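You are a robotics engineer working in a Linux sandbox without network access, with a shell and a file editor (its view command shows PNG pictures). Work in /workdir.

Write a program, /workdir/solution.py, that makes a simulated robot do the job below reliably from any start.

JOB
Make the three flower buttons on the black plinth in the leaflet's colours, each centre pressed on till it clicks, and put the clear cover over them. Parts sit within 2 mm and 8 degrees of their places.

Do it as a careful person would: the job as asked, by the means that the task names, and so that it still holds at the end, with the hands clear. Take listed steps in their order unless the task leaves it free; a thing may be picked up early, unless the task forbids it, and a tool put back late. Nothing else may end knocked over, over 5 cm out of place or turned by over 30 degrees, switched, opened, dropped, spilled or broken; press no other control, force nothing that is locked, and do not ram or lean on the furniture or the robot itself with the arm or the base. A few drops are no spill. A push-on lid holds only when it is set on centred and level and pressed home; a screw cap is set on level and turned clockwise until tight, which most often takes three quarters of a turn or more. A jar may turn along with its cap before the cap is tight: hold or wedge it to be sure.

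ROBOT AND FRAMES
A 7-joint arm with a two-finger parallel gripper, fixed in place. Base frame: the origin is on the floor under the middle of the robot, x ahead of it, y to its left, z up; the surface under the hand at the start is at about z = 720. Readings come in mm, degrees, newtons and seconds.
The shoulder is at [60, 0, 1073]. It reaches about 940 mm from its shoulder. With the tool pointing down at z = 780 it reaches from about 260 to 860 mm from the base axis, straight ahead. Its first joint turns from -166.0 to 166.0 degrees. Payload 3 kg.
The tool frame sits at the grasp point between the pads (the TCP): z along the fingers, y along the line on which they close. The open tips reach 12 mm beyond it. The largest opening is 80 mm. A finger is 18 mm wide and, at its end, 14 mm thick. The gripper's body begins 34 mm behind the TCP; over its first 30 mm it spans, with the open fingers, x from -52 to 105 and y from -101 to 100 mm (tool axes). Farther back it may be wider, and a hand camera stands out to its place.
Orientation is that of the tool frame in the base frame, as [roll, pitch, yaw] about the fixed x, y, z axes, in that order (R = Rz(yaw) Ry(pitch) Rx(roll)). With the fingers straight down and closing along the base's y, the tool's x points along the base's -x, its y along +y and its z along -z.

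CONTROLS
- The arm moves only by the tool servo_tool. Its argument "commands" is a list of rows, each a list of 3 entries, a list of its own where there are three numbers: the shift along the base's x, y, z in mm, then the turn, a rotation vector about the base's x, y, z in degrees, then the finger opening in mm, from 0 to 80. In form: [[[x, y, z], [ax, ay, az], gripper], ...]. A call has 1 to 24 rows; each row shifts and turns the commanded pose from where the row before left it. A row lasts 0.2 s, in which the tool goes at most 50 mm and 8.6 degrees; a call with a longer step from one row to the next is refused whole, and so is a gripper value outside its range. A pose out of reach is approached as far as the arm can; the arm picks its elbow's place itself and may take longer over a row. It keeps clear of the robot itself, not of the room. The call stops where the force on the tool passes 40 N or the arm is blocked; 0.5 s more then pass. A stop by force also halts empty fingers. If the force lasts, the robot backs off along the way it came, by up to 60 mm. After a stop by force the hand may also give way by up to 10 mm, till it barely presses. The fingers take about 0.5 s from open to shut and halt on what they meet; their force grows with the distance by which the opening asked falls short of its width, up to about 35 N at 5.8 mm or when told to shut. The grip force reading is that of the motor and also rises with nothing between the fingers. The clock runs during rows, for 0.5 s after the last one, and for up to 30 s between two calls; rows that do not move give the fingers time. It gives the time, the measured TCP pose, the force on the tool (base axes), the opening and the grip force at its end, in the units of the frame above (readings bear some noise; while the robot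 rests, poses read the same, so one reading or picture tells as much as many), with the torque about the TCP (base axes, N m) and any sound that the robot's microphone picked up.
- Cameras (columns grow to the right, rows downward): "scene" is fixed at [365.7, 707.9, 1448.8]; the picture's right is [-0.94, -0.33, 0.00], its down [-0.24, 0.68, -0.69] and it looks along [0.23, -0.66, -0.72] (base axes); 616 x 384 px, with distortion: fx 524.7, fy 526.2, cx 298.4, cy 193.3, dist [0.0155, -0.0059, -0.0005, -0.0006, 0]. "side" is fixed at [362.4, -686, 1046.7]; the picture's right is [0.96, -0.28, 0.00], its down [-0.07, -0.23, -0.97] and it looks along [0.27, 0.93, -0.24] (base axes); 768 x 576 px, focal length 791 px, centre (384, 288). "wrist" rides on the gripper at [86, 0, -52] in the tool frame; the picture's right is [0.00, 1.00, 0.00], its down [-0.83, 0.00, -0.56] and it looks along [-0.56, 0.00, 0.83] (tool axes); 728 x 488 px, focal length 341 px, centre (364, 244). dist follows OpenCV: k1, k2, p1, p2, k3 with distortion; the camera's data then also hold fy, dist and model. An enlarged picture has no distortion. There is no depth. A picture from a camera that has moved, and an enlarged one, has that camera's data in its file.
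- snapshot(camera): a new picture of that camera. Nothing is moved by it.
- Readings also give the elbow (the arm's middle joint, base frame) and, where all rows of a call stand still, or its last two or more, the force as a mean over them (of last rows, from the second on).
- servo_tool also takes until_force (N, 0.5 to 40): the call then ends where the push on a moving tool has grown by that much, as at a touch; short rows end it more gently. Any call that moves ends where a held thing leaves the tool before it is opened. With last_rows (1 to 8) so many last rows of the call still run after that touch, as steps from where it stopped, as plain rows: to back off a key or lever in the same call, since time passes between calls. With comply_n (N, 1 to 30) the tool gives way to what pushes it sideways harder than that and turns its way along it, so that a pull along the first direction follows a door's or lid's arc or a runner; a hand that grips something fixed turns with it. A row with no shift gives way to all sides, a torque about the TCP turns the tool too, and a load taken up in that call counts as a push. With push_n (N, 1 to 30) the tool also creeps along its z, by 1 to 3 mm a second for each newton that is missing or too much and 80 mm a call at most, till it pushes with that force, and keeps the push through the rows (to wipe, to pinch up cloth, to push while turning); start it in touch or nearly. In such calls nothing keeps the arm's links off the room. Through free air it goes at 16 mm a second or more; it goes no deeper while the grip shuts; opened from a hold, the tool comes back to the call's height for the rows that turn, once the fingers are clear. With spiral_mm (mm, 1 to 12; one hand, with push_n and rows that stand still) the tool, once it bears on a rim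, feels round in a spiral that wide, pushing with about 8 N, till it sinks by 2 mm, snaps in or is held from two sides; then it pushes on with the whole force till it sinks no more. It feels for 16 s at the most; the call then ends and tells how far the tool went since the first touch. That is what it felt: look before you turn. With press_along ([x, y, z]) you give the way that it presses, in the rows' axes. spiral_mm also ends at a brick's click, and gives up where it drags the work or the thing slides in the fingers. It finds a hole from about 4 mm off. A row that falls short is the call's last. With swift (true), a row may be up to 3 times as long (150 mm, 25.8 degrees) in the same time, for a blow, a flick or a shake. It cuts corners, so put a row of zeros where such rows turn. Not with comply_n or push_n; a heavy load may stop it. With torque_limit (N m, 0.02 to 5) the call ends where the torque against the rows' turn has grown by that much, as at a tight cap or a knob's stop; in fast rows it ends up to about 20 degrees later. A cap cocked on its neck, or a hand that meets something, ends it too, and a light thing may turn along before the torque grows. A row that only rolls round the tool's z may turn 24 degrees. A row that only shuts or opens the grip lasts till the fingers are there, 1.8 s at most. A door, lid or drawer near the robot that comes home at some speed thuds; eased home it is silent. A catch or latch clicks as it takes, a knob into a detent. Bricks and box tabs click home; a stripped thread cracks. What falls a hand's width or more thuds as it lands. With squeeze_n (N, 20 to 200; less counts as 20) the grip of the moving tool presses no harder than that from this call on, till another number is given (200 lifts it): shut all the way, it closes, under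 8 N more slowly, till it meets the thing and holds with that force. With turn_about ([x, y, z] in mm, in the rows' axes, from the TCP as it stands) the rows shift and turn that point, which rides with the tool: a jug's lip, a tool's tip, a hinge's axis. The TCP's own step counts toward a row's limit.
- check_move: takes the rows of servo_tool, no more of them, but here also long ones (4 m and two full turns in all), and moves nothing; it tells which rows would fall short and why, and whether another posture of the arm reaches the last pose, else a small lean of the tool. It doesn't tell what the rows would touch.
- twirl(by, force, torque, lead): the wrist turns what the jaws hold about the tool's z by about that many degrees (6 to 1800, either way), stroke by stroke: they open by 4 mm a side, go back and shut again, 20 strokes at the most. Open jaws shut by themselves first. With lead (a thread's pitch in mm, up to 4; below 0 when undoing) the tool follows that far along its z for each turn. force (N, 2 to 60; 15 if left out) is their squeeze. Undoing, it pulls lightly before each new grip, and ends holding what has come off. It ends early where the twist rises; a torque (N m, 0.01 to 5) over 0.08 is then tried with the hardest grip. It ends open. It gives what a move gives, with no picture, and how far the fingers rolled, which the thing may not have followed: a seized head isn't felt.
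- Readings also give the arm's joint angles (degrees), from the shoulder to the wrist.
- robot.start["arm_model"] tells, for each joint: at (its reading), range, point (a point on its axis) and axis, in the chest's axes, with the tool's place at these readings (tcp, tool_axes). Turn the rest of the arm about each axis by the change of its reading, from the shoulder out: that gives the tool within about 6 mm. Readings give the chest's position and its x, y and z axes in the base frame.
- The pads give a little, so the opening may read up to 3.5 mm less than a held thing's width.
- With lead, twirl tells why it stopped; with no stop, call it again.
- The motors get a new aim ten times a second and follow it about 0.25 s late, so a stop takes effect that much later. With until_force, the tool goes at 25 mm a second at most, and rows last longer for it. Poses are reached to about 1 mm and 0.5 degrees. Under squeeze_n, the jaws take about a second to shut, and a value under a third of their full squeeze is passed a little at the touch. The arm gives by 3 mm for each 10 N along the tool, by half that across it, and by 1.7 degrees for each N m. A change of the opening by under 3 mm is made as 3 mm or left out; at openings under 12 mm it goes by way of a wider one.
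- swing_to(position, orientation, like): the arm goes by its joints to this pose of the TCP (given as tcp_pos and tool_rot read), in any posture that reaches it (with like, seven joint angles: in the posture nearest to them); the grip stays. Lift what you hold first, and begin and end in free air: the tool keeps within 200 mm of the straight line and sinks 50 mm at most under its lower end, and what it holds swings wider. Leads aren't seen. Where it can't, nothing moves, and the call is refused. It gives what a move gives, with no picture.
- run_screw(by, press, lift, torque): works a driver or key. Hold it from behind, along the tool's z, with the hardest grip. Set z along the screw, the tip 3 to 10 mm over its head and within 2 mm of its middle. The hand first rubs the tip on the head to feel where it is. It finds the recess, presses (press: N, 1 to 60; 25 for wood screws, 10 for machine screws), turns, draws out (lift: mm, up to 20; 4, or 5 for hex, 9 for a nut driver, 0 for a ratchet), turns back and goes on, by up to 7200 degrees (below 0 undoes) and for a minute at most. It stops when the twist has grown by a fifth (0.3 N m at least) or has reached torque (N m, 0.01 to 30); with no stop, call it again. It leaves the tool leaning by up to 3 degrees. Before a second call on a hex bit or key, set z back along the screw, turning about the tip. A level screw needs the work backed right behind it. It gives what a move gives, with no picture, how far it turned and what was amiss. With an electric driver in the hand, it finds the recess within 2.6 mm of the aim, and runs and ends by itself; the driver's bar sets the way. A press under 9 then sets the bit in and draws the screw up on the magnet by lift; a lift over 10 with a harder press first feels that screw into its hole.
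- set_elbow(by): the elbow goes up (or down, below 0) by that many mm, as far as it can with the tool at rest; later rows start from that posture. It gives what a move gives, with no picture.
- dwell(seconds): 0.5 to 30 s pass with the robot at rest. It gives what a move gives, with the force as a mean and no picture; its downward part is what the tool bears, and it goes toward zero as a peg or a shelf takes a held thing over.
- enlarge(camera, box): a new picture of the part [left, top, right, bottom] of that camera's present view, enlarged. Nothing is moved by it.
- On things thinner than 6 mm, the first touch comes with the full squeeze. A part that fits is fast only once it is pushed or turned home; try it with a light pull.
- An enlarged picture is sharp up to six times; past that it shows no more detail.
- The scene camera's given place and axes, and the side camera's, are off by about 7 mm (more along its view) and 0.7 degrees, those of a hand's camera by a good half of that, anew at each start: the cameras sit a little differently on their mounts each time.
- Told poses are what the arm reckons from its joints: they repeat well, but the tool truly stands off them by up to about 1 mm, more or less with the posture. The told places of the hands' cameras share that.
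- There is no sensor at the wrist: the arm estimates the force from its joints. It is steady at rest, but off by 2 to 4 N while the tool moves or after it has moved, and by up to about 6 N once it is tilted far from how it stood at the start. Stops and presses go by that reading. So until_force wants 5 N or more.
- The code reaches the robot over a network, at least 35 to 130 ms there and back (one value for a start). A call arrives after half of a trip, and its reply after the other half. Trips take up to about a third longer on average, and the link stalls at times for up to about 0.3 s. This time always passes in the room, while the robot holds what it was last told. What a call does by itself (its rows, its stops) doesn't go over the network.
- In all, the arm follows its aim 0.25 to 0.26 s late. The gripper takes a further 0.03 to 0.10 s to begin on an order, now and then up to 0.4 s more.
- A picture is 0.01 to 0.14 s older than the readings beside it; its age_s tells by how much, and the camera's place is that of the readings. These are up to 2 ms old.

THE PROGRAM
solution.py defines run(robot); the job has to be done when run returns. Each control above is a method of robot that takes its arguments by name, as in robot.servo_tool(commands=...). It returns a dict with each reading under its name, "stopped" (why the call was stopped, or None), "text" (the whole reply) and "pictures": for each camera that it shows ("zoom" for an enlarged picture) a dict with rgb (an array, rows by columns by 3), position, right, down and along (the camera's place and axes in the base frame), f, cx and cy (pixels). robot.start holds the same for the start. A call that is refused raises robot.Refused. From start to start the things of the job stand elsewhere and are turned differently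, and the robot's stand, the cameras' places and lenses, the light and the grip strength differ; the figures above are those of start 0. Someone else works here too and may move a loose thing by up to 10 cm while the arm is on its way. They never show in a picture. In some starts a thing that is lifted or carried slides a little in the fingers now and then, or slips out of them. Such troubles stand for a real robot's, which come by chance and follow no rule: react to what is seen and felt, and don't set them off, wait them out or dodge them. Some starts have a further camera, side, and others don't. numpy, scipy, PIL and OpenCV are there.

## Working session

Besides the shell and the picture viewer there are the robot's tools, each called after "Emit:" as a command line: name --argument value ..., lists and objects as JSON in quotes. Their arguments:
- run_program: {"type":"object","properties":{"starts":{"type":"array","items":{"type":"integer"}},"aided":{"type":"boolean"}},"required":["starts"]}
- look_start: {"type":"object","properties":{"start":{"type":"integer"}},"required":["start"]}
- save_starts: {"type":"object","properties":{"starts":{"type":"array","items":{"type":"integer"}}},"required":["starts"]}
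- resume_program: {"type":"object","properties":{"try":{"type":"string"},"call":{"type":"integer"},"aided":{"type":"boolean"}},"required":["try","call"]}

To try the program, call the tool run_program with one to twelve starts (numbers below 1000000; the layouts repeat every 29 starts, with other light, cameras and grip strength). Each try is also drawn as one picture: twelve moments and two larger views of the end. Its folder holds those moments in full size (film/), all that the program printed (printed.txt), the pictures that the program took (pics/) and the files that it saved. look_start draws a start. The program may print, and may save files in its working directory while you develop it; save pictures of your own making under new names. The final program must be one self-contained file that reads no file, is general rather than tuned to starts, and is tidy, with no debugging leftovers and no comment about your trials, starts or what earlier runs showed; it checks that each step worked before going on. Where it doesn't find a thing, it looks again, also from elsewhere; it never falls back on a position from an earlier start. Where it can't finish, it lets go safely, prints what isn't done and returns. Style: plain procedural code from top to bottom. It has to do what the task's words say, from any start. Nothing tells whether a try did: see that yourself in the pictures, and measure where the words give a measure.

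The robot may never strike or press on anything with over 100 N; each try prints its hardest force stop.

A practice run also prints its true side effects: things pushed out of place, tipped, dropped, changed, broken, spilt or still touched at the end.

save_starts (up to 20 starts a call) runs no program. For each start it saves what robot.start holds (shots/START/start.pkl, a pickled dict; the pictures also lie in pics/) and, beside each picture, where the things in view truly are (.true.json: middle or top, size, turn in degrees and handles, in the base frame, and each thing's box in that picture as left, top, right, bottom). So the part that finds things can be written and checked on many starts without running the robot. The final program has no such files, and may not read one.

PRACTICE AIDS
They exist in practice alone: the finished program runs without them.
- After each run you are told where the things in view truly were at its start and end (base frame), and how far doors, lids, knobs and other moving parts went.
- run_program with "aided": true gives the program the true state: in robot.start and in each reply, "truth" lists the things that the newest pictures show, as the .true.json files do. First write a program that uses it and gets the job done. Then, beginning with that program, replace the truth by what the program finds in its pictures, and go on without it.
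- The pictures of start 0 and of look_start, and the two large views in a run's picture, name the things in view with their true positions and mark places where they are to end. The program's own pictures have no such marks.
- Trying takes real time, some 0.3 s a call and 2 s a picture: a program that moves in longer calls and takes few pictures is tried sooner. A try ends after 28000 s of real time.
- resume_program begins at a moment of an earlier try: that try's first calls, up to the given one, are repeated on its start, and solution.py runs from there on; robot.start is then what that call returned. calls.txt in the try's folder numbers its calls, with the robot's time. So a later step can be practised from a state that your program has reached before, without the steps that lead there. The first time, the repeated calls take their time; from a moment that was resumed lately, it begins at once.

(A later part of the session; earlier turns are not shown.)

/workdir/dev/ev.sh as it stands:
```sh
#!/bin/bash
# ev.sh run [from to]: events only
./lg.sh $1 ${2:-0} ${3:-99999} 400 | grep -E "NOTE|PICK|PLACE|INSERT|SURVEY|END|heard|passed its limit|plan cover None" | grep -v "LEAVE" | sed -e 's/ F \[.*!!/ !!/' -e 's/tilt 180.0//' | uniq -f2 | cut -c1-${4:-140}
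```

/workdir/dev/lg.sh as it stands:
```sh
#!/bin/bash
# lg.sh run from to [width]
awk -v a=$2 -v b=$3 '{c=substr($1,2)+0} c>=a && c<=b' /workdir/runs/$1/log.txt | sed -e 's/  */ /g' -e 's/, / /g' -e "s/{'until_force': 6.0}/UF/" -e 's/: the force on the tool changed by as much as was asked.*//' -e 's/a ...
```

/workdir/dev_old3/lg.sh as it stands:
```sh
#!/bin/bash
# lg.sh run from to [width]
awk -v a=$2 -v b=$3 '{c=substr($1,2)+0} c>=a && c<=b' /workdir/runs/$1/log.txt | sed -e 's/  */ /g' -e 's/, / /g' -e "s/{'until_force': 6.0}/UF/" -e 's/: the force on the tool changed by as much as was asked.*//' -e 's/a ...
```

Emit:
run_program --starts '[146,147,148,149,150,152,153,154,155,156,157,158]' --aided true

```text
start 146: the program ran to its end; ended at 548 s after 398 calls; force stops 0; side effects: none; picture: runs/067_start146/film.png
truly, at the start (base frame, mm): sample plinth middle [588.0, 104.0, 733.0], turned 120.0 degrees; button back middle [804.0, -44.0, 730.0], turned -98.0 degrees; large orange petal ring middle [589.0, 375.0, 742.0], turned -62.0 degrees; small white petal ring middle [689.0, 350.0, 742.0], turned -31.0 degrees; button back middle [591.0, -87.0, 730.0], turned -117.0 degrees; large pink petal ring middle [656.0, 411.0, 742.0], turned -45.0 degrees; small yellow petal ring middle [557.0, 279.0, 742.0], turned -14.0 degrees; button back middle [802.0, -150.0, 730.0], turned 88.0 degrees; large green petal ring middle [524.0, 340.0, 742.0], turned -28.0 degrees; small red petal ring middle [623.0, 315.0, 742.0], turned 3.0 degrees; clear cover middle [774.0, 116.0, 737.0], turned -79.0 degrees; button centre middle [771.0, -133.0, 725.0], turned 82.0 degrees; button centre middle [507.0, -43.0, 725.0], turned -105.0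 degrees; button centre middle [466.0, 47.0, 725.0], turned -14.0 degrees; peg board middle [605.0, 347.0, 733.0], turned -62.0 degrees; parts rail middle [665.0, -45.0, 729.0], turned 0.0 degrees
truly, at the end (base frame, mm): sample plinth middle [589.0, 104.0, 733.0], turned 120.0 degrees; button back middle [589.0, 104.0, 751.0], turned -74.0 degrees; large orange petal ring middle [616.0, 55.0, 751.0], turned -96.0 degrees; small white petal ring middle [616.0, 56.0, 754.0], turned -132.0 degrees; button back middle [616.0, 56.0, 751.0], turned -52.0 degrees; large pink petal ring middle [588.0, 105.0, 751.0], turned -169.0 degrees; small yellow petal ring middle [588.0, 103.0, 754.0], turned -132.0 degrees; button back middle [561.0, 152.0, 751.0], turned 130.0 degrees; large green petal ring middle [561.0, 150.0, 751.0], turned -95.0 degrees; small red petal ring middle [562.0, 151.0, 754.0], turned -59.0 degrees; clear cover middle [589.0, 105.0, 757.0], turned -60.0 degrees; button centre middle [616.0, 56.0, 761.0], turned 88.0 degrees; button centre middle [589.0, 104.0, 761.0], turned -87.0 degrees; button centre middle [561.0, 152.0, 761.0], turned -4.0 degrees; peg board middle [605.0, 346.0, 733.0], turned -61.0 degrees; parts rail middle [665.0, -45.0, 729.0], turned 0.0 degrees

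start 147: the program ran to its end; ended at 652 s after 429 calls; force stops 0; side effects: none; picture: runs/067_start147/film.png
truly, at the start (base frame, mm): sample plinth middle [761.0, 124.0, 733.0], turned -4.0 degrees; button back middle [561.0, -46.0, 730.0], turned 47.0 degrees; large orange petal ring middle [709.0, 417.0, 742.0], turned -68.0 degrees; small white petal ring middle [805.0, 380.0, 742.0], turned -37.0 degrees; button back middle [765.0, 238.0, 730.0], turned 143.0 degrees; large pink petal ring middle [779.0, 445.0, 742.0], turned -51.0 degrees; small yellow petal ring middle [666.0, 325.0, 742.0], turned -20.0 degrees; button back middle [805.0, -1.0, 730.0], turned 38.0 degrees; large green petal ring middle [640.0, 389.0, 742.0], turned -34.0 degrees; small red petal ring middle [735.0, 353.0, 742.0], turned -3.0 degrees; clear cover middle [583.0, 148.0, 737.0], turned -93.0 degrees; button centre middle [719.0, 215.0, 725.0], turned 105.0 degrees; button centre middle [863.0, 42.0, 725.0], turned -18.0 degrees; button centre middle [824.0, 199.0, 725.0], turned -25.0 degrees; green sieve middle [630.0, -157.0, 734.0], turned -81.0 degrees; parts rail middle [739.0, 32.0, 729.0], turned 2.0 degrees
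truly, at the end (base frame, mm): sample plinth middle [761.0, 124.0, 733.0], turned -4.0 degrees; button back middle [706.0, 127.0, 751.0], turned 56.0 degrees; large orange petal ring middle [706.0, 126.0, 751.0], turned -75.0 degrees; small white petal ring middle [706.0, 127.0, 754.0], turned -39.0 degrees; button back middle [761.0, 124.0, 751.0], turned 147.0 degrees; large pink petal ring middle [761.0, 123.0, 751.0], turned -75.0 degrees; small yellow petal ring middle [762.0, 123.0, 754.0], turned -41.0 degrees; button back middle [815.0, 120.0, 751.0], turned 117.0 degrees; large green petal ring middle [815.0, 119.0, 751.0], turned -77.0 degrees; small red petal ring middle [816.0, 119.0, 754.0], turned -41.0 degrees; clear cover middle [760.0, 124.0, 757.0], turned 176.0 degrees; button centre middle [815.0, 120.0, 761.0], turned 122.0 degrees; button centre middle [706.0, 127.0, 761.0], turned -12.0 degrees; button centre middle [761.0, 124.0, 761.0], turned -18.0 degrees; parts rail middle [739.0, 32.0, 729.0], turned 2.0 degrees; green sieve middle [630.0, -157.0, 734.0], turned -81.0 degrees

start 148: the program ran to its end; ended at 554 s after 392 calls; force stops 0; side effects: none; picture: runs/067_start148/film.png
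truly, at the start (base frame, mm): sample plinth middle [698.0, 102.0, 733.0], turned -91.0 degrees; button back middle [697.0, -130.0, 730.0], turned 171.0 degrees; large orange petal ring middle [715.0, 322.0, 742.0], turned -87.0 degrees; small white petal ring middle [794.0, 257.0, 742.0], turned -56.0 degrees; button back middle [595.0, 30.0, 730.0], turned -75.0 degrees; large pink petal ring middle [790.0, 326.0, 742.0], turned -70.0 degrees; small yellow petal ring middle [645.0, 248.0, 742.0], turned -39.0 degrees; button back middle [591.0, -21.0, 730.0], turned -40.0 degrees; large green petal ring middle [641.0, 318.0, 742.0], turned -53.0 degrees; small red petal ring middle [720.0, 253.0, 742.0], turned -22.0 degrees; clear cover middle [806.0, 85.0, 737.0], turned -95.0 degrees; button centre middle [474.0, 92.0, 725.0], turned 80.0 degrees; button centre middle [550.0, 34.0, 725.0], turned 68.0 degrees; button centre middle [694.0, -112.0, 725.0], turned -66.0 degrees; peg board middle [717.0, 289.0, 733.0], turned -87.0 degrees; parts rail middle [715.0, -45.0, 729.0], turned 0.0 degrees
truly, at the end (base frame, mm): sample plinth middle [698.0, 102.0, 733.0], turned -91.0 degrees; button back middle [697.0, 46.0, 751.0], turned -100.0 degrees; large orange petal ring middle [699.0, 155.0, 751.0], turned -91.0 degrees; small white petal ring middle [700.0, 157.0, 754.0], turned 17.0 degrees; button back middle [699.0, 102.0, 751.0], turned -65.0 degrees; large pink petal ring middle [700.0, 101.0, 751.0], turned -20.0 degrees; small yellow petal ring middle [699.0, 102.0, 754.0], turned 16.0 degrees; button back middle [699.0, 157.0, 751.0], turned -20.0 degrees; large green petal ring middle [698.0, 46.0, 751.0], turned -19.0 degrees; small red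 petal ring middle [698.0, 47.0, 754.0], turned 17.0 degrees; clear cover middle [699.0, 101.0, 757.0], turned -91.0 degrees; button centre middle [699.0, 157.0, 761.0], turned 87.0 degrees; button centre middle [697.0, 46.0, 761.0], turned 67.0 degrees; button centre middle [699.0, 102.0, 761.0], turned 13.0 degrees; parts rail middle [715.0, -45.0, 729.0], turned 0.0 degrees; green sieve middle [630.0, -207.0, 734.0], turned -81.0 degrees

start 149: the program ran to its end; ended at 468 s after 357 calls; force stops 0; side effects: none; picture: runs/067_start149/film.png
truly, at the start (base frame, mm): sample plinth middle [695.0, 10.0, 733.0], turned -90.0 degrees; button back middle [823.0, -170.0, 730.0], turned 102.0 degrees; large orange petal ring middle [733.0, 225.0, 742.0], turned -88.0 degrees; small white petal ring middle [811.0, 158.0, 742.0], turned -57.0 degrees; button back middle [587.0, 125.0, 730.0], turned 115.0 degrees; large pink petal ring middle [808.0, 228.0, 742.0], turned -71.0 degrees; small yellow petal ring middle [661.0, 153.0, 742.0], turned -40.0 degrees; button back middle [713.0, -188.0, 730.0], turned -48.0 degrees; large green petal ring middle [659.0, 222.0, 742.0], turned -54.0 degrees; small red petal ring middle [736.0, 156.0, 742.0], turned -23.0 degrees; clear cover middle [820.0, 10.0, 737.0], turned -92.0 degrees; button centre middle [549.0, 19.0, 725.0], turned 176.0 degrees; button centre middle [617.0, -79.0, 725.0], turned -157.0 degrees; button centre middle [760.0, 38.0, 725.0], turned 160.0 degrees; parts rail middle [715.0, -145.0, 729.0], turned 0.0 degrees; green sieve middle [630.0, -307.0, 734.0], turned -81.0 degrees
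truly, at the end (base frame, mm): sample plinth middle [695.0, 10.0, 733.0], turned -90.0 degrees; button back middle [695.0, -45.0, 751.0], turned 112.0 degrees; large orange petal ring middle [696.0, 65.0, 751.0], turned -18.0 degrees; small white petal ring middle [696.0, 66.0, 754.0], turned 18.0 degrees; button back middle [695.0, 65.0, 751.0], turned 109.0 degrees; large pink petal ring middle [696.0, 9.0, 751.0], turned -18.0 degrees; small yellow petal ring middle [696.0, 10.0, 754.0], turned 18.0 degrees; button back middle [696.0, 10.0, 751.0], turned 53.0 degrees; large green petal ring middle [694.0, -45.0, 751.0], turned -162.0 degrees; small red petal ring middle [696.0, -45.0, 754.0], turned 18.0 degrees; clear cover middle [695.0, 10.0, 757.0], turned -90.0 degrees; button centre middle [696.0, 10.0, 761.0], turned 175.0 degrees; button centre middle [695.0, -45.0, 761.0], turned -159.0 degrees; button centre middle [695.0, 65.0, 761.0], turned 161.0 degrees; parts rail middle [715.0, -145.0, 729.0], turned 0.0 degrees; green sieve middle [630.0, -307.0, 734.0], turned -81.0 degrees

start 150: the program ran to its end; ended at 785 s after 482 calls; force stops 0; side effects: none; picture: runs/067_start150/film.png
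truly, at the start (base frame, mm): sample plinth middle [699.0, 56.0, 733.0], turned -91.0 degrees; button back middle [626.0, -23.0, 730.0], turned 57.0 degrees; large orange petal ring middle [650.0, 326.0, 742.0], turned -91.0 degrees; small white petal ring middle [725.0, 256.0, 742.0], turned -60.0 degrees; button back middle [606.0, 92.0, 730.0], turned 8.0 degrees; large pink petal ring middle [726.0, 325.0, 742.0], turned -74.0 degrees; small yellow petal ring middle [575.0, 258.0, 742.0], turned -43.0 degrees; button back middle [579.0, 186.0, 730.0], turned 88.0 degrees; large green petal ring middle [576.0, 327.0, 742.0], turned -57.0 degrees; small red petal ring middle [650.0, 257.0, 742.0], turned -26.0 degrees; clear cover middle [817.0, 32.0, 737.0], turned -92.0 degrees; button centre middle [765.0, -139.0, 725.0], turned 140.0 degrees; button centre middle [619.0, -141.0, 725.0], turned 138.0 degrees; button centre middle [595.0, -84.0, 725.0], turned 112.0 degrees
truly, at the end (base frame, mm): sample plinth middle [699.0, 56.0, 733.0], turned -91.0 degrees; button back middle [701.0, 111.0, 751.0], turned 80.0 degrees; large orange petal ring middle [701.0, 110.0, 751.0], turned -91.0 degrees; small white petal ring middle [701.0, 112.0, 754.0], turned 89.0 degrees; button back middle [700.0, 56.0, 751.0], turned 5.0 degrees; large pink petal ring middle [701.0, 55.0, 751.0], turned -19.0 degrees; small yellow petal ring middle [700.0, 56.0, 754.0], turned 17.0 degrees; button back middle [699.0, 0.0, 751.0], turned 68.0 degrees; large green petal ring middle [699.0, 0.0, 751.0], turned -19.0 degrees; small red petal ring middle [699.0, 0.0, 754.0], turned 17.0 degrees; clear cover middle [700.0, 55.0, 757.0], turned -91.0 degrees; button centre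 middle [701.0, 111.0, 761.0], turned -133.0 degrees; button centre middle [699.0, 0.0, 761.0], turned 127.0 degrees; button centre middle [700.0, 56.0, 761.0], turned 118.0 degrees; parts rail middle [715.0, -95.0, 729.0], turned 0.0 degrees; green sieve middle [630.0, -257.0, 734.0], turned -81.0 degrees

start 152: the program ran to its end; ended at 463 s after 345 calls; force stops 0; side effects: none; picture: runs/067_start152/film.png
truly, at the start (base frame, mm): sample plinth middle [558.0, 225.0, 733.0], turned 29.0 degrees; button back middle [733.0, -21.0, 730.0], turned 75.0 degrees; large orange petal ring middle [668.0, 471.0, 742.0], turned -105.0 degrees; small white petal ring middle [723.0, 384.0, 742.0], turned -74.0 degrees; button back middle [815.0, 94.0, 730.0], turned 168.0 degrees; large pink petal ring middle [741.0, 451.0, 742.0], turned -88.0 degrees; small yellow petal ring middle [578.0, 423.0, 742.0], turned -57.0 degrees; button back middle [550.0, 93.0, 730.0], turned 61.0 degrees; large green petal ring middle [596.0, 490.0, 742.0], turned -71.0 degrees; small red petal ring middle [651.0, 404.0, 742.0], turned -40.0 degrees; clear cover middle [736.0, 181.0, 737.0], turned -89.0 degrees; button centre middle [682.0, 11.0, 725.0], turned 135.0 degrees; button centre middle [801.0, -23.0, 725.0], turned 96.0 degrees; button centre middle [785.0, 45.0, 725.0], turned -7.0 degrees; green sieve middle [580.0, -107.0, 734.0], turned -81.0 degrees; orange sieve middle [580.0, -227.0, 734.0], turned -96.0 degrees
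truly, at the end (base frame, mm): sample plinth middle [558.0, 225.0, 733.0], turned 29.0 degrees; button back middle [558.0, 226.0, 751.0], turned 102.0 degrees; large orange petal ring middle [510.0, 197.0, 751.0], turned -115.0 degrees; small white petal ring middle [510.0, 197.0, 754.0], turned -78.0 degrees; button back middle [605.0, 252.0, 751.0], turned -178.0 degrees; large pink petal ring middle [557.0, 224.0, 751.0], turned -115.0 degrees; small yellow petal ring middle [558.0, 225.0, 754.0], turned -79.0 degrees; button back middle [510.0, 198.0, 751.0], turned 76.0 degrees; large green petal ring middle [604.0, 251.0, 751.0], turned -114.0 degrees; small red petal ring middle [606.0, 252.0, 754.0], turned -6.0 degrees; clear cover middle [558.0, 226.0, 757.0], turned -150.0 degrees; button centre middle [605.0, 252.0, 761.0], turned 79.0 degrees; button centre middle [510.0, 198.0, 761.0], turned 115.0 degrees; button centre middle [558.0, 226.0, 761.0], turned 10.0 degrees; parts rail middle [665.0, 55.0, 729.0], turned 0.0 degrees; peg board middle [660.0, 439.0, 733.0], turned -105.0 degrees

start 153: the program ran to its end; ended at 522 s after 384 calls; force stops 1, the hardest at 40 N; side effects: none; picture: runs/067_start153/film.png
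truly, at the start (base frame, mm): sample plinth middle [723.0, 123.0, 733.0], turned 89.0 degrees; button back middle [649.0, 45.0, 730.0], turned -76.0 degrees; large orange petal ring middle [717.0, 367.0, 742.0], turned -99.0 degrees; small white petal ring middle [780.0, 287.0, 742.0], turned -68.0 degrees; button back middle [633.0, 130.0, 730.0], turned 175.0 degrees; large pink petal ring middle [791.0, 356.0, 742.0], turned -82.0 degrees; small yellow petal ring middle [632.0, 311.0, 742.0], turned -51.0 degrees; button back middle [610.0, -58.0, 730.0], turned -49.0 degrees; large green petal ring middle [643.0, 380.0, 742.0], turned -65.0 degrees; small red petal ring middle [707.0, 299.0, 742.0], turned -34.0 degrees; clear cover middle [838.0, 137.0, 737.0], turned -109.0 degrees; button centre middle [852.0, 9.0, 725.0], turned 12.0 degrees; button centre middle [918.0, -41.0, 725.0], turned 3.0 degrees; button centre middle [536.0, -109.0, 725.0], turned 136.0 degrees; green sieve middle [680.0, -207.0, 734.0], turned -81.0 degrees; orange sieve middle [680.0, -327.0, 734.0], turned -96.0 degrees
truly, at the end (base frame, mm): sample plinth middle [723.0, 123.0, 733.0], turned 89.0 degrees; button back middle [722.0, 68.0, 751.0], turned -66.0 degrees; large orange petal ring middle [722.0, 67.0, 751.0], turned -126.0 degrees; small white petal ring middle [723.0, 68.0, 754.0], turned -18.0 degrees; button back middle [724.0, 178.0, 751.0], turned 171.0 degrees; large pink petal ring middle [725.0, 123.0, 751.0], turned 18.0 degrees; small yellow petal ring middle [725.0, 123.0, 754.0], turned -18.0 degrees; button back middle [724.0, 123.0, 751.0], turned -34.0 degrees; large green petal ring middle [725.0, 178.0, 751.0], turned 18.0 degrees; small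 red petal ring middle [724.0, 177.0, 754.0], turned -19.0 degrees; clear cover middle [723.0, 123.0, 757.0], turned -91.0 degrees; button centre middle [724.0, 123.0, 761.0], turned -25.0 degrees; button centre middle [722.0, 68.0, 761.0], turned 28.0 degrees; button centre middle [724.0, 178.0, 761.0], turned 159.0 degrees; peg board middle [712.0, 335.0, 733.0], turned -99.0 degrees; parts rail middle [765.0, -45.0, 729.0], turned 0.0 degrees

start 154: the program ran to its end; ended at 465 s after 356 calls; force stops 0; side effects: none; picture: runs/067_start154/film.png
truly, at the start (base frame, mm): sample plinth middle [510.0, 114.0, 733.0], turned 170.0 degrees; button back middle [595.0, -91.0, 730.0], turned -7.0 degrees; large orange petal ring middle [555.0, 360.0, 742.0], turned -53.0 degrees; small white petal ring middle [657.0, 349.0, 742.0], turned -22.0 degrees; button back middle [760.0, -118.0, 730.0], turned -95.0 degrees; large pink petal ring middle [615.0, 405.0, 742.0], turned -36.0 degrees; small yellow petal ring middle [537.0, 260.0, 742.0], turned -5.0 degrees; button back middle [530.0, -41.0, 730.0], turned -30.0 degrees; large green petal ring middle [495.0, 316.0, 742.0], turned -19.0 degrees; small red petal ring middle [597.0, 305.0, 742.0], turned 12.0 degrees; clear cover middle [777.0, 167.0, 737.0], turned -90.0 degrees; button centre middle [664.0, 53.0, 725.0], turned -150.0 degrees; button centre middle [715.0, 7.0, 725.0], turned 147.0 degrees; button centre middle [806.0, -15.0, 725.0], turned 19.0 degrees; peg board middle [574.0, 334.0, 733.0], turned -53.0 degrees
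truly, at the end (base frame, mm): sample plinth middle [510.0, 114.0, 733.0], turned 170.0 degrees; button back middle [565.0, 105.0, 751.0], turned 64.0 degrees; large orange petal ring middle [566.0, 104.0, 751.0], turned -46.0 degrees; small white petal ring middle [565.0, 104.0, 754.0], turned -82.0 degrees; button back middle [511.0, 114.0, 751.0], turned -73.0 degrees; large pink petal ring middle [511.0, 113.0, 751.0], turned -45.0 degrees; small yellow petal ring middle [511.0, 114.0, 754.0], turned -10.0 degrees; button back middle [456.0, 124.0, 751.0], turned -21.0 degrees; large green petal ring middle [456.0, 122.0, 751.0], turned -46.0 degrees; small red petal ring middle [456.0, 123.0, 754.0], turned -10.0 degrees; clear cover middle [510.0, 115.0, 757.0], turned 170.0 degrees; button centre middle [456.0, 124.0, 761.0], turned -137.0 degrees; button centre middle [511.0, 114.0, 761.0], turned 89.0 degrees; button centre middle [565.0, 105.0, 761.0], turned 30.0 degrees; peg board middle [575.0, 334.0, 733.0], turned -53.0 degrees; parts rail middle [665.0, -45.0, 729.0], turned 0.0 degrees

start 155: the program ran to its end; ended at 492 s after 353 calls; force stops 0; side effects: none; picture: runs/067_start155/film.png
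truly, at the start (base frame, mm): sample plinth middle [634.0, 115.0, 733.0], turned -96.0 degrees; button back middle [807.0, 0.0, 730.0], turned 0.0 degrees; large orange petal ring middle [575.0, 373.0, 742.0], turned -77.0 degrees; small white petal ring middle [665.0, 323.0, 742.0], turned -46.0 degrees; button back middle [732.0, -82.0, 730.0], turned -83.0 degrees; large pink petal ring middle [648.0, 390.0, 742.0], turned -60.0 degrees; small yellow petal ring middle [519.0, 288.0, 742.0], turned -29.0 degrees; button back middle [511.0, 13.0, 730.0], turned 143.0 degrees; large green petal ring middle [503.0, 356.0, 742.0], turned -43.0 degrees; small red petal ring middle [592.0, 306.0, 742.0], turned -12.0 degrees; clear cover middle [761.0, 152.0, 737.0], turned -77.0 degrees; button centre middle [816.0, -147.0, 725.0], turned 70.0 degrees; button centre middle [549.0, 158.0, 725.0], turned 136.0 degrees; button centre middle [710.0, 13.0, 725.0], turned 129.0 degrees; peg board middle [583.0, 341.0, 733.0], turned -77.0 degrees
truly, at the end (base frame, mm): sample plinth middle [634.0, 115.0, 733.0], turned -96.0 degrees; button back middle [628.0, 60.0, 751.0], turned -2.0 degrees; large orange petal ring middle [639.0, 169.0, 751.0], turned -95.0 degrees; small white petal ring middle [640.0, 170.0, 754.0], turned 13.0 degrees; button back middle [634.0, 114.0, 751.0], turned 14.0 degrees; large pink petal ring middle [635.0, 113.0, 751.0], turned -21.0 degrees; small yellow petal ring middle [634.0, 114.0, 754.0], turned 15.0 degrees; button back middle [639.0, 169.0, 751.0], turned 154.0 degrees; large green petal ring middle [629.0, 59.0, 751.0], turned -24.0 degrees; small red petal ring middle [628.0, 60.0, 754.0], turned 12.0 degrees; clear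 cover middle [633.0, 115.0, 757.0], turned 84.0 degrees; button centre middle [639.0, 169.0, 761.0], turned 96.0 degrees; button centre middle [628.0, 60.0, 761.0], turned 127.0 degrees; button centre middle [634.0, 114.0, 761.0], turned 96.0 degrees; parts rail middle [665.0, -45.0, 729.0], turned 0.0 degrees; green sieve middle [580.0, -207.0, 734.0], turned -81.0 degrees

start 156: the program ran to its end; ended at 462 s after 347 calls; force stops 0; side effects: none; picture: runs/067_start156/film.png
truly, at the start (base frame, mm): sample plinth middle [467.0, -66.0, 733.0], turned 90.0 degrees; button back middle [523.0, -206.0, 730.0], turned 104.0 degrees; large orange petal ring middle [607.0, 188.0, 742.0], turned -128.0 degrees; small white petal ring middle [624.0, 87.0, 742.0], turned -97.0 degrees; button back middle [682.0, -170.0, 730.0], turned -17.0 degrees; large pink petal ring middle [666.0, 142.0, 742.0], turned -111.0 degrees; small yellow petal ring middle [505.0, 178.0, 742.0], turned -80.0 degrees; button back middle [647.0, 13.0, 730.0], turned 65.0 degrees; large green petal ring middle [548.0, 233.0, 742.0], turned -94.0 degrees; small red petal ring middle [565.0, 133.0, 742.0], turned -63.0 degrees; clear cover middle [771.0, 7.0, 737.0], turned -93.0 degrees; button centre middle [658.0, -70.0, 725.0], turned 131.0 degrees; button centre middle [779.0, -209.0, 725.0], turned -63.0 degrees; button centre middle [653.0, -23.0, 725.0], turned -97.0 degrees; peg board middle [587.0, 162.0, 733.0], turned -128.0 degrees; parts rail middle [722.0, -140.0, 729.0], turned -2.0 degrees
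truly, at the end (base frame, mm): sample plinth middle [467.0, -66.0, 733.0], turned 90.0 degrees; button back middle [468.0, -121.0, 751.0], turned 116.0 degrees; large orange petal ring middle [466.0, -120.0, 751.0], turned 162.0 degrees; small white petal ring middle [467.0, -121.0, 754.0], turned -162.0 degrees; button back middle [467.0, -66.0, 751.0], turned 67.0 degrees; large pink petal ring middle [466.0, -66.0, 751.0], turned 163.0 degrees; small yellow petal ring middle [466.0, -66.0, 754.0], turned -162.0 degrees; button back middle [467.0, -11.0, 751.0], turned -23.0 degrees; large green petal ring middle [466.0, -11.0, 751.0], turned 163.0 degrees; small red petal ring middle [466.0, -11.0, 754.0], turned -161.0 degrees; clear cover middle [467.0, -66.0, 757.0], turned 90.0 degrees; button centre middle [467.0, -11.0, 761.0], turned 137.0 degrees; button centre middle [468.0, -121.0, 761.0], turned -62.0 degrees; button centre middle [467.0, -66.0, 761.0], turned -61.0 degrees; peg board middle [587.0, 162.0, 733.0], turned -128.0 degrees; parts rail middle [722.0, -140.0, 729.0], turned -2.0 degrees

start 157: the program ran to its end; ended at 498 s after 372 calls; force stops 0; side effects: none; picture: runs/067_start157/film.png
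truly, at the start (base frame, mm): sample plinth middle [652.0, 124.0, 733.0], turned -86.0 degrees; button back middle [527.0, -23.0, 730.0], turned -112.0 degrees; large orange petal ring middle [653.0, 388.0, 742.0], turned -91.0 degrees; small white petal ring middle [728.0, 318.0, 742.0], turned -60.0 degrees; button back middle [798.0, -12.0, 730.0], turned 161.0 degrees; large pink petal ring middle [729.0, 388.0, 742.0], turned -74.0 degrees; small yellow petal ring middle [578.0, 320.0, 742.0], turned -43.0 degrees; button back middle [576.0, 101.0, 730.0], turned 71.0 degrees; large green petal ring middle [579.0, 390.0, 742.0], turned -57.0 degrees; small red petal ring middle [653.0, 319.0, 742.0], turned -26.0 degrees; clear cover middle [765.0, 112.0, 737.0], turned -97.0 degrees; button centre middle [736.0, -99.0, 725.0], turned 137.0 degrees; button centre middle [497.0, 122.0, 725.0], turned -173.0 degrees; button centre middle [506.0, 18.0, 725.0], turned -169.0 degrees; green sieve middle [580.0, -207.0, 734.0], turned -81.0 degrees; parts rail middle [665.0, -45.0, 729.0], turned 0.0 degrees
truly, at the end (base frame, mm): sample plinth middle [652.0, 123.0, 733.0], turned -86.0 degrees; button back middle [649.0, 178.0, 751.0], turned -100.0 degrees; large orange petal ring middle [649.0, 177.0, 751.0], turned -86.0 degrees; small white petal ring middle [650.0, 178.0, 754.0], turned 22.0 degrees; button back middle [656.0, 68.0, 751.0], turned 160.0 degrees; large pink petal ring middle [654.0, 123.0, 751.0], turned -15.0 degrees; small yellow petal ring middle [654.0, 124.0, 754.0], turned 21.0 degrees; button back middle [653.0, 124.0, 751.0], turned 72.0 degrees; large green petal ring middle [657.0, 68.0, 751.0], turned -14.0 degrees; small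 red petal ring middle [657.0, 69.0, 754.0], turned 22.0 degrees; clear cover middle [653.0, 123.0, 757.0], turned -86.0 degrees; button centre middle [653.0, 124.0, 761.0], turned -151.0 degrees; button centre middle [656.0, 68.0, 761.0], turned -179.0 degrees; button centre middle [649.0, 178.0, 761.0], turned -138.0 degrees; parts rail middle [665.0, -45.0, 729.0], turned 0.0 degrees; green sieve middle [580.0, -207.0, 734.0], turned -81.0 degrees

start 158: the program ran to its end; ended at 732 s after 433 calls; force stops 0; side effects: none; picture: runs/067_start158/film.png
truly, at the start (base frame, mm): sample plinth middle [723.0, 70.0, 733.0], turned -88.0 degrees; button back middle [894.0, -100.0, 730.0], turned -88.0 degrees; large orange petal ring middle [741.0, 333.0, 742.0], turned -89.0 degrees; small white petal ring middle [817.0, 265.0, 742.0], turned -58.0 degrees; button back middle [642.0, 202.0, 730.0], turned 130.0 degrees; large pink petal ring middle [816.0, 335.0, 742.0], turned -72.0 degrees; small yellow petal ring middle [668.0, 263.0, 742.0], turned -41.0 degrees; button back middle [767.0, -167.0, 730.0], turned -138.0 degrees; large green petal ring middle [667.0, 333.0, 742.0], turned -55.0 degrees; small red petal ring middle [743.0, 264.0, 742.0], turned -24.0 degrees; clear cover middle [853.0, 96.0, 737.0], turned -73.0 degrees; button centre middle [852.0, -40.0, 725.0], turned -73.0 degrees; button centre middle [600.0, -153.0, 725.0], turned 48.0 degrees; button centre middle [614.0, -14.0, 725.0], turned -135.0 degrees; green sieve middle [680.0, -257.0, 734.0], turned -81.0 degrees; parts rail middle [765.0, -95.0, 729.0], turned 0.0 degrees
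truly, at the end (base frame, mm): sample plinth middle [723.0, 70.0, 733.0], turned -88.0 degrees; button back middle [724.0, 15.0, 751.0], turned -60.0 degrees; large orange petal ring middle [722.0, 124.0, 751.0], turned -87.0 degrees; small white petal ring middle [723.0, 125.0, 754.0], turned 21.0 degrees; button back middle [721.0, 125.0, 751.0], turned 113.0 degrees; large pink petal ring middle [725.0, 70.0, 751.0], turned -16.0 degrees; small yellow petal ring middle [724.0, 70.0, 754.0], turned 19.0 degrees; button back middle [723.0, 70.0, 751.0], turned -119.0 degrees; large green petal ring middle [723.0, 15.0, 751.0], turned -159.0 degrees; small red petal ring middle [723.0, 15.0, 754.0], turned 163.0 degrees; clear cover middle [723.0, 70.0, 757.0], turned 91.0 degrees; button centre middle [724.0, 15.0, 761.0], turned -115.0 degrees; button centre middle [723.0, 70.0, 761.0], turned 71.0 degrees; button centre middle [721.0, 125.0, 761.0], turned -118.0 degrees; parts rail middle [765.0, -95.0, 729.0], turned 0.0 degrees; green sieve middle [680.0, -257.0, 734.0], turned -81.0 degrees
```

```bash
cd /workdir/dev; python3 sm.py 067 2>&1 | cut -c1-260 | tail -30; for s in 150 158 153; do echo "== $s"; ./ev.sh 067_start$s 0 9999 130 | grep -E "NOTE|SURVEY|limit|False|None" | head -24; done
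```

```text
067_start146 L1 done 13 cpu 56 t548 snaps3 OK13 y1 | 181:ins-small 194:ins-small 343:draw 347:pick-cover 383:DOWN
067_start147 L2 done 13 cpu 116 t652 snaps3 OK13 y1 | 47:SLIP 49:place-back 62:S+ 62:FINISH+ 72:SLIP 74:place-back 87:S+ 97:SLIP 99:place-back 112:S+ 112:FINISH+ 318:pick-centre 321:INSP-centre 335:surv 402:DOWN
067_start148 L3 done 13 cpu 72 t554 snaps3 OK13 y1 | 47:SLIP 49:place-back 62:S+ 222:ins-small 232:ins-small 373:DOWN
067_start149 L4 done 13 cpu 53 t468 snaps3 OK13 y0 | 308:draw 312:pick-cover 342:DOWN
067_start150 L5 done 13 cpu 150 t785 snaps3 OK13 y0 | 140:SLIP 142:place-small 156:S+ 172:TURN 188:S+ 203:TURN 219:S+ 221:pick-small 236:S+ 417:draw 421:pick-cover 453:DOWN
067_start152 L7 done 13 cpu 51 t463 snaps3 OK13 y1 | 330:DOWN
067_start153 L8 done 13 cpu 56 t522 snaps3 OK13 y1 | 125:ins-large 135:ins-large 147:STOP 171:ins-large 369:DOWN
067_start154 L9 done 13 cpu 52 t465 snaps3 OK13 y1 | 308:draw 312:pick-cover 341:DOWN
067_start155 L10 done 13 cpu 53 t492 snaps3 OK13 y3 | 338:DOWN
067_start156 L11 done 13 cpu 54 t462 snaps3 OK13 y1 | 298:draw 302:pick-cover 332:DOWN
067_start157 L12 done 13 cpu 53 t498 snaps3 OK13 y1 | 128:ins-large 357:DOWN
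067_start158 L13 done 13 cpu 156 t732 snaps3 OK13 y1 | 191:SLIP 193:place-small 207:S+ 329:draw 333:pick-cover 341:SLIP 343:place-cover 356:S+ 358:draw 362:pick-cover 375:S+ 408:DOWN
== 150
[13 17s] SURVEY plinth [699. 57.05 747.11] yaw 89.2 tilt 0.0 False [('b' 626 -22) ('b' 606 93) ('b' 579 187) ('lo' 649 328) ('lp' 
[26 61s] PICK back None [-0.1 0. 13.29] yaw 172.5 
[41 78s] PLACE back None 0 True
[49 88s] PICK back None [ 0.12 0. 13.9 ] yaw -172.5 
[59 100s] PLACE back None 1 True
[67 111s] PICK back None [-0.52 0. 14.22] yaw -165.0 
[78 124s] PLACE back None 2 True
[140 208s] NOTE LOST [('small' 'white' 0)] [714.64 201.6 784.52]
[142 211s] PLACE small white 0 False
[156 253s] NOTE SEARCH+ small [697.39 203.71 721.09] yaw 11.9 tilt 179.9 TRUE [([698.0 203.0 721.0] 12.0 180)]
[172 289s] NOTE TURN small [838.16 245.48 761.79] yaw 116.9 tilt 99.9
[188 340s] NOTE SEARCH+ small [856.83 263.85 721.39] yaw 35.7  TRUE [([856.0 263.0 721.0] 107.0 180)]
[203 374s] NOTE TURN small [839.13 246.06 764.67] yaw -40.1 tilt 75.0
[219 429s] NOTE SEARCH+ small [823.34 237.03 721.5 ] yaw 66.6 tilt 0.2 TRUE [([823.0 234.0 721.0] -77.0 0)]
[221 443s] PICK small white None
[236 486s] NOTE SEARCH+ small [780.19 150.76 721.09] yaw 11.3 tilt 0.1 TRUE [([780.0 149.0 721.0] -61.0 0)]
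[314 600s] PICK centre None [ 0.54 0. 12.81] yaw 97.5 
[330 619s] PLACE centre None 0 True
[343 634s] PICK centre None [-0.39 0. 12.91] yaw 172.5 
[366 658s] PLACE centre None 1 True
[379 673s] PICK centre None [-0.11 0. 12.95] yaw -165.0 
[401 697s] PLACE centre None 2 True
[415 708s] plan cover None
[421 718s] PICK cover None None
== 158
[13 17s] SURVEY plinth [722.85 69. 746.53] yaw 91.8 tilt 0.0 False [('b' 643 202) ('b' 768 -169) ('b' 896 -102) ('lo' 741 334) ('l
[26 63s] PICK back None [-0.58 -0. 12.66] yaw -165.0 
[37 76s] PLACE back None 0 True
[44 87s] PICK back None [-0.1 0. 13.59] yaw 172.5 
[62 108s] PLACE back None 1 True
[68 118s] PICK back None [ 3.17 0. 16.15] yaw 148.4 tilt 160.0
[78 131s] PLACE back None 2 True
[191 283s] NOTE LOST [('small' 'red' 2)] [734.6 157.75 783.58]
[193 286s] PLACE small red 2 False
[207 328s] NOTE SEARCH+ small [733.91 190.38 721.58] yaw 20.6 tilt 0.2 TRUE [([734.0 190.0 721.0] -51.0 0)]
[240 384s] PICK centre None [ 0.65 -0. 13.16] yaw -180.0 
[257 404s] PLACE centre None 0 True
[267 417s] PICK centre None [ 0.71 -0. 12.72] yaw 165.0 
[282 435s] PLACE centre None 1 True
[293 449s] PICK centre None [ 0.86 0. 14.59] yaw -142.4 tilt 175.0
[313 472s] PLACE centre None 2 True
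[327 484s] plan cover None
[333 494s] PICK cover None None
[339 505s] PICK cover None [-12.22 0. 2.13] yaw -0.0 
[341 508s] NOTE LOST [('cover' None 1)] [846.66 94.02 801.23]
[343 511s] PLACE cover None 1 False
[356 555s] NOTE SEARCH+ cover [840.92 97.24 754.39] yaw 106.4 tilt 4.6 TRUE [([840.0 97.0 737.0] -74.0 0)]
[356 555s] plan cover None
[362 591s] PICK cover None None
== 153
[13 17s] SURVEY plinth [723.38 122.86 746.41] yaw 89.4 tilt 0.0 False [('b' 650 45) ('b' 611 -58) ('b' 634 130) ('lo' 717 368) ('l
[28 64s] PICK back None [ 0.23 0. 13.52] yaw -172.5 
[42 80s] PLACE back None 0 True
[49 90s] PICK back None [-0.18 -0. 13.67] yaw -172.5 
[63 106s] PLACE back None 1 True
[70 116s] PICK back None [-0.73 -0. 12.92] yaw -157.5 
[86 134s] PLACE back None 2 True
[125 187s] INSERT large False off [ 1.11 0.05 10.5 ] F [-1.1 0.2 0.5]
[135 199s] INSERT large False off [ 1. 0.06 10.44] F [-1.6 0.4 1.3]
[171 250s] INSERT large False off [ 1.13 0.16 10.58] F [-0.4 -0.4 1.8]
[257 356s] PICK centre None [ 5.92 0. 14.88] yaw 154.4 tilt 150.0
[275 377s] PLACE centre None 0 True
[289 399s] PICK centre None [ 0.2 -0. 13.48] yaw -127.4 tilt 175.0
[304 416s] PLACE centre None 1 True
[315 431s] PICK centre None [ 0.24 0. 12.7 ] yaw 172.5 
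[331 450s] PLACE centre None 2 True
[349 470s] PICK cover None [-11.32 0. 2.21] yaw -180.0 
[359 482s] PLACE cover None 1 True
[369 509s] NOTE DOWN True
```

```bash
cd /workdir/dev; ./lg.sh 067_start153 112 152 190 | sed -e 's/ J \[[^]]*\]//' | cut -c1-170; grep -n "^def insert" -A62 p5_*.py p4_*.py p3_*.py | cut -d- -f3- | cut -c1-150
```

```text
[112 170s] s3 g0 [790.7 355.3 763.9] [-180.0 10.0 -172.2] F [-0.7 -0.3 -3.1] o 38.4
[113 171s] s2 g0 [790.4 355.2 794.0] [-180.0 10.0 -172.2] F [-0.5 1.1 -2.0] o 38.4
[114 175s] s17 g0 [724.9 121.6 793.0] [180.0 9.9 -73.1] F [0.0 0.9 -1.4] o 38.4
[115 175s] see_plinth seats 0.88 [723.44 122.46 747.23] yaw 89.6 tilt 0.0 | tool [ 5.94 1.23 45.61] yaw -162.4 tilt 170.0 pic 115
[115 175s] z 747.2 747.5
[115 175s] turns {0: 0}
[116 175s] see_seat post 0.78 [723.48 122.56 750.46] yaw 89.6 tilt 0.0 | tool [ 5.38 1.2 42.34] yaw -162.4 tilt 170.0 pic 116
[117 175s] see_held large 0.94 [-0.44 1.31 9.48] yaw 126.0 tilt 170.0 | tool [-0.44 1.31 9.48] yaw 126.0 tilt 170.0 pic 117
[117 175s] HELD large [-0.45 1.24 9.48] yaw 126.1 tilt 170.0
[118 177s] s2 g0 [725.4 120.7 774.5] [179.8 10.0 -71.7] F [-0.6 0.0 0.7] o 38.4
[119 178s] s2 g0 [724.9 120.7 775.8] [179.3 9.8 -71.8] F [-0.1 0.2 0.4] o 38.4
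[120 179s] s2 g0 [725.3 121.4 774.9] [179.5 10.3 -72.2] F [1.3 0.9 1.8] o 38.4
[121 180s] s2 g0 [726.0 120.5 775.5] [179.5 10.3 -71.7] F [0.5 0.8 -1.6] o 38.4
[122 181s] s2 g0 [725.0 121.3 774.9] [179.7 9.8 -71.7] F [0.4 0.7 0.3] o 38.4
[123 182s] s2 g0 [725.2 121.1 775.6] [179.2 9.6 -72.3] F [1.6 -0.7 0.6] o 38.4
[124 184s] s10 UF g0 [725.8 121.0 771.4] [179.5 10.2 -72.3] F [-1.1 0.1 0.0] o 38.4 !! stopped in row 4
[125 187s] s13 {'until_force': 12.0} g0 [726.5 121.0 771.7] [179.5 10.2 -72.2] F [-1.1 0.2 0.5] o 38.4 !! stopped in row 11
[125 187s] INSERT large False off [ 1.11 0.05 10.5 ] F [-1.1 0.2 0.5]
[126 189s] s6 g0 [725.3 120.8 791.9] [179.5 10.2 -72.2] F [-0.7 -0.1 -2.2] o 38.4
[127 190s] s4 g0 [725.3 121.1 792.3] [179.7 9.8 -71.7] F [0.2 -1.1 -1.2] o 38.4
[128 190s] see_plinth seats 0.90 [723.38 122.57 747.31] yaw 89.5 tilt 0.0 | tool [ 5.09 1.11 45. ] yaw -160.9 tilt 170.2 pic 128
[128 190s] z 747.3 747.4
[128 190s] turns {0: 0}
[129 190s] see_seat post 0.71 [723.57 122.32 750.44] yaw 89.6 tilt 0.0 | tool [ 4.85 1.04 41.86] yaw -161.0 tilt 170.2 pic 129
[130 190s] see_held large 0.94 [-0.43 1.31 9.47] yaw 126.0 tilt 169.9 | tool [-0.43 1.31 9.47] yaw 126.0 tilt 169.9 pic 130
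[130 190s] HELD large [-0.42 1.26 9.46] yaw 126.0 tilt 169.9
[131 192s] s2 g0 [725.7 121.0 775.5] [179.5 10.3 -71.7] F [-0.8 1.4 1.1] o 38.4
[132 193s] s2 g0 [725.7 120.5 775.0] [179.2 9.6 -72.3] F [-0.2 0.5 0.3] o 38.4
[133 194s] s2 g0 [725.3 120.7 775.1] [179.5 10.3 -71.7] F [0.4 0.8 0.8] o 38.4
[134 196s] s10 UF g0 [725.9 120.5 771.6] [179.5 10.2 -71.7] F [-1.1 0.4 1.4] o 38.4 !! stopped in row 5
[135 199s] s13 {'until_force': 12.0} g0 [726.5 120.8 771.6] [179.5 10.3 -71.7] F [-1.6 0.4 1.3] o 38.4 !! stopped in row 11
[135 199s] INSERT large False off [ 1. 0.06 10.44] F [-1.6 0.4 1.3]
[136 201s] s6 g0 [725.3 120.7 791.8] [179.5 10.2 -71.7] F [0.6 0.3 -1.6] o 38.4
[137 202s] s4 g0 [725.1 120.8 792.7] [179.5 10.3 -72.2] F [-0.7 -0.3 -1.7] o 38.4
[138 202s] see_plinth seats 0.89 [723.47 122.46 747.33] yaw 89.6 tilt 0.0 | tool [ 5.31 1.07 45.08] yaw -161.5 tilt 169.7 pic 138
[138 202s] z 747.3 747.4
[138 202s] turns {0: -1}
[139 202s] see_seat post 0.80 [723.69 122.31 750.42] yaw 89.7 tilt 0.0 | tool [ 4.98 0.94 42.1 ] yaw -161.5 tilt 169.7 pic 139
[140 202s] see_held large 0.95 [-0.75 1.24 9.67] yaw 126.1 tilt 170.1 | tool [-0.75 1.24 9.67] yaw 126.1 tilt 170.1 pic 140
[140 202s] HELD large [-0.41 1.26 9.46] yaw 126.0 tilt 170.0
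[141 204s] s2 g0 [726.3 121.1 775.2] [179.6 9.8 -72.2] F [-0.8 -1.2 -0.4] o 38.4
[142 206s] s2 g0 [725.5 120.4 775.2] [179.6 9.8 -71.7] F [-1.9 0.2 0.8] o 38.4
[143 206s] s2 g0 [725.2 121.2 775.4] [179.5 10.3 -71.7] F [0.4 -0.7 -0.1] o 38.4
[144 208s] s2 g0 [725.6 120.6 775.1] [179.5 9.8 -72.2] F [-1.3 0.4 -1.4] o 38.4
[145 209s] s10 UF g0 [726.2 120.9 771.6] [179.6 9.8 -72.2] F [0.3 0.3 0.3] o 38.4 !! stopped in row 4
[146 212s] s13 {'until_force': 12.0} g0 [726.8 120.7 771.6] [179.5 9.8 -72.2] F [0.3 -0.7 0.6] o 38.4 !! stopped in row 10
[147 218s] s3 {'push_n': 8.0 'spiral_mm': 3.0 'press_along': [0.0 0.0 -1.0]} g0 [725.4 122.5 761.0] [179.2 9.8 -72.7] F [-2.6 -1.9 1.5] o 38.4 !! the tool went si
[147 218s] INSERT large True off [-0.22 1.7 -0.15] F [-2.6 -1.9 1.5]
[148 219s] s3 g47 [726.5 123.4 761.0] [179.2 9.8 -72.8] F [-2.0 -1.4 -0.3] o 46.5 !! stops so far: 1 the hardest at 40 N
[149 221s] s6 g47 [726.0 123.2 792.7] [179.2 9.8 -72.8] F [-1.6 -0.4 -0.9] o 46.5 !! stops so far: 1 the hardest at 40 N
[150 221s] sits_right large 0.99 [723.89 122.3 752. ] yaw 89.3 tilt 0.3 | tool [ 6.33 1.77 40.16] yaw -161.8 tilt 170.3 pic 150
[150 221s] PLACE large pink 1 True
[151 225s] s14 g80 [686.6 406.6 826.5] [179.9 -0.1 -149.3] F [0.1 1.4 -0.6] o 80.1 !! stops so far: 1 the hardest at 40 N
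[152 225s] looks_right large 0.99 [643.16 380.18 742.18] yaw 6.7 tilt 0.2 | tool [50.48 -0.52 84.46] yaw -156.0 tilt 179.7 pic 152
[152 225s] plan large [643.16 380.17 742.18] yaw 6.7 tilt 0.1 [18. 0. 0.] gap 19.6 reach 99.9 clutter 0.0
p5_job.py:444:def insert(kind, goal, held, feeling):
    """Lower the part onto its seat, feeling round for it if told to: whether it went on."""
    tool = goal @ inverse(held)
    above = shift(z=ENTRY[kind] + 3.0) @ tool
    bottom = tool[2, 3] + max(goal[2, 3] - SEATED[kind] + FLOOR[kind] - lowest_tip(tool, GRIPS[kind][0]), 0.0)
    if not move(above, step=10.0):
        return False
    settle(above, 0.25)
    short = lower(at_height(tool, bottom)) if holding() else np.inf
    if short > NEAR and holding():
        short = lower(at_height(state["tool"], bottom), 1.0, 12.0)
    if short > max(NEAR, ENTRY[kind] - 3.0) and feeling and holding():
        servo([STILL] * 3, push_n=8.0, spiral_mm=3.0, press_along=[0.0, 0.0, -1.0])
        short = state["tool"][2, 3] - bottom
    return short < NEAR and holding()


def sits_right(kind, colour, seat):
    """Whether the part is seen to lie in its place, or a centre was heard to snap on and not to come off. If not, it counts as loose."""
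    pose, seen = proper_pose(kind, seat), seat in state["clicked"]
    if kind != "centre":
        score, fitted = seated_fit(look_at(kind, pose, 8.0), kind, pose)
        seen = score > LEAST_AGREEMENT[kind] and apart(pose, fitted) < 4.0 and tilt_of(fitted) < 6.0
        pose = fitted if seen else pose
    turned = abs(turned_from(proper_pose(kind, seat), pose)) if kind in PETALS else 0.0
    if seen and turned < (6.5 if seat in state["clicked"] else 4.0):
        return True
    state["things"].insert(0, {"kind": kind, "colour": colour, "pose": pose, "fallen": not seen})
    return False


def place(thing, grasped, seat):
    """Lift the part, carry it to its seat and set it there: whether it sits right."""
    kind, held, tries, unseen = thing["kind"], grasped, 0, 0
    rise(12.0, 4.0)
    for _ in range(8):
        if tries > 4 or unseen > 1 or not holding() or not check_plinth():
            break
        spin = turn(z=plan_seat(kind, held, seat))
        hover = shift(z=ENTRY[kind] + (30.0 if kind == "cover" else 20.0)) @ proper_pose(kind, seat) @ spin
        goal = see_seat(kind, seat) if holding() and travel(hover @ inverse(held)) else None
        seen = None if goal is None else see_held(kind, grasped)
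        if seen is None:
            unseen += goal is not None
            continue
        held, state["load"] = seen, apply(seen, corners_of(kind))
        home = insert(kind, goal @ spin, held, tries > 1)
        if kind == "centre":
            home = (home or seat in state["clicked"]) and press_home(seat)
        if home:
            let_go()
            rise(HOVER, 10.0, 2)
            return sits_right(kind, thing["colour"], seat)
        tries += 1
        rise(ENTRY[kind] + 10.0, 4.0)
    set_down(thing, held, thing["pose"])
    return False


def on_seat(thing, seat):
    """Whether the part lies on its guide, down at its seat."""
    goal, pose = proper_pose(thing["kind"], seat), thing["pose"]
    along = abs(pose[:3, 0] @ goal[:3, 0]) if thing["kind"] == "cover" else 1.0
```

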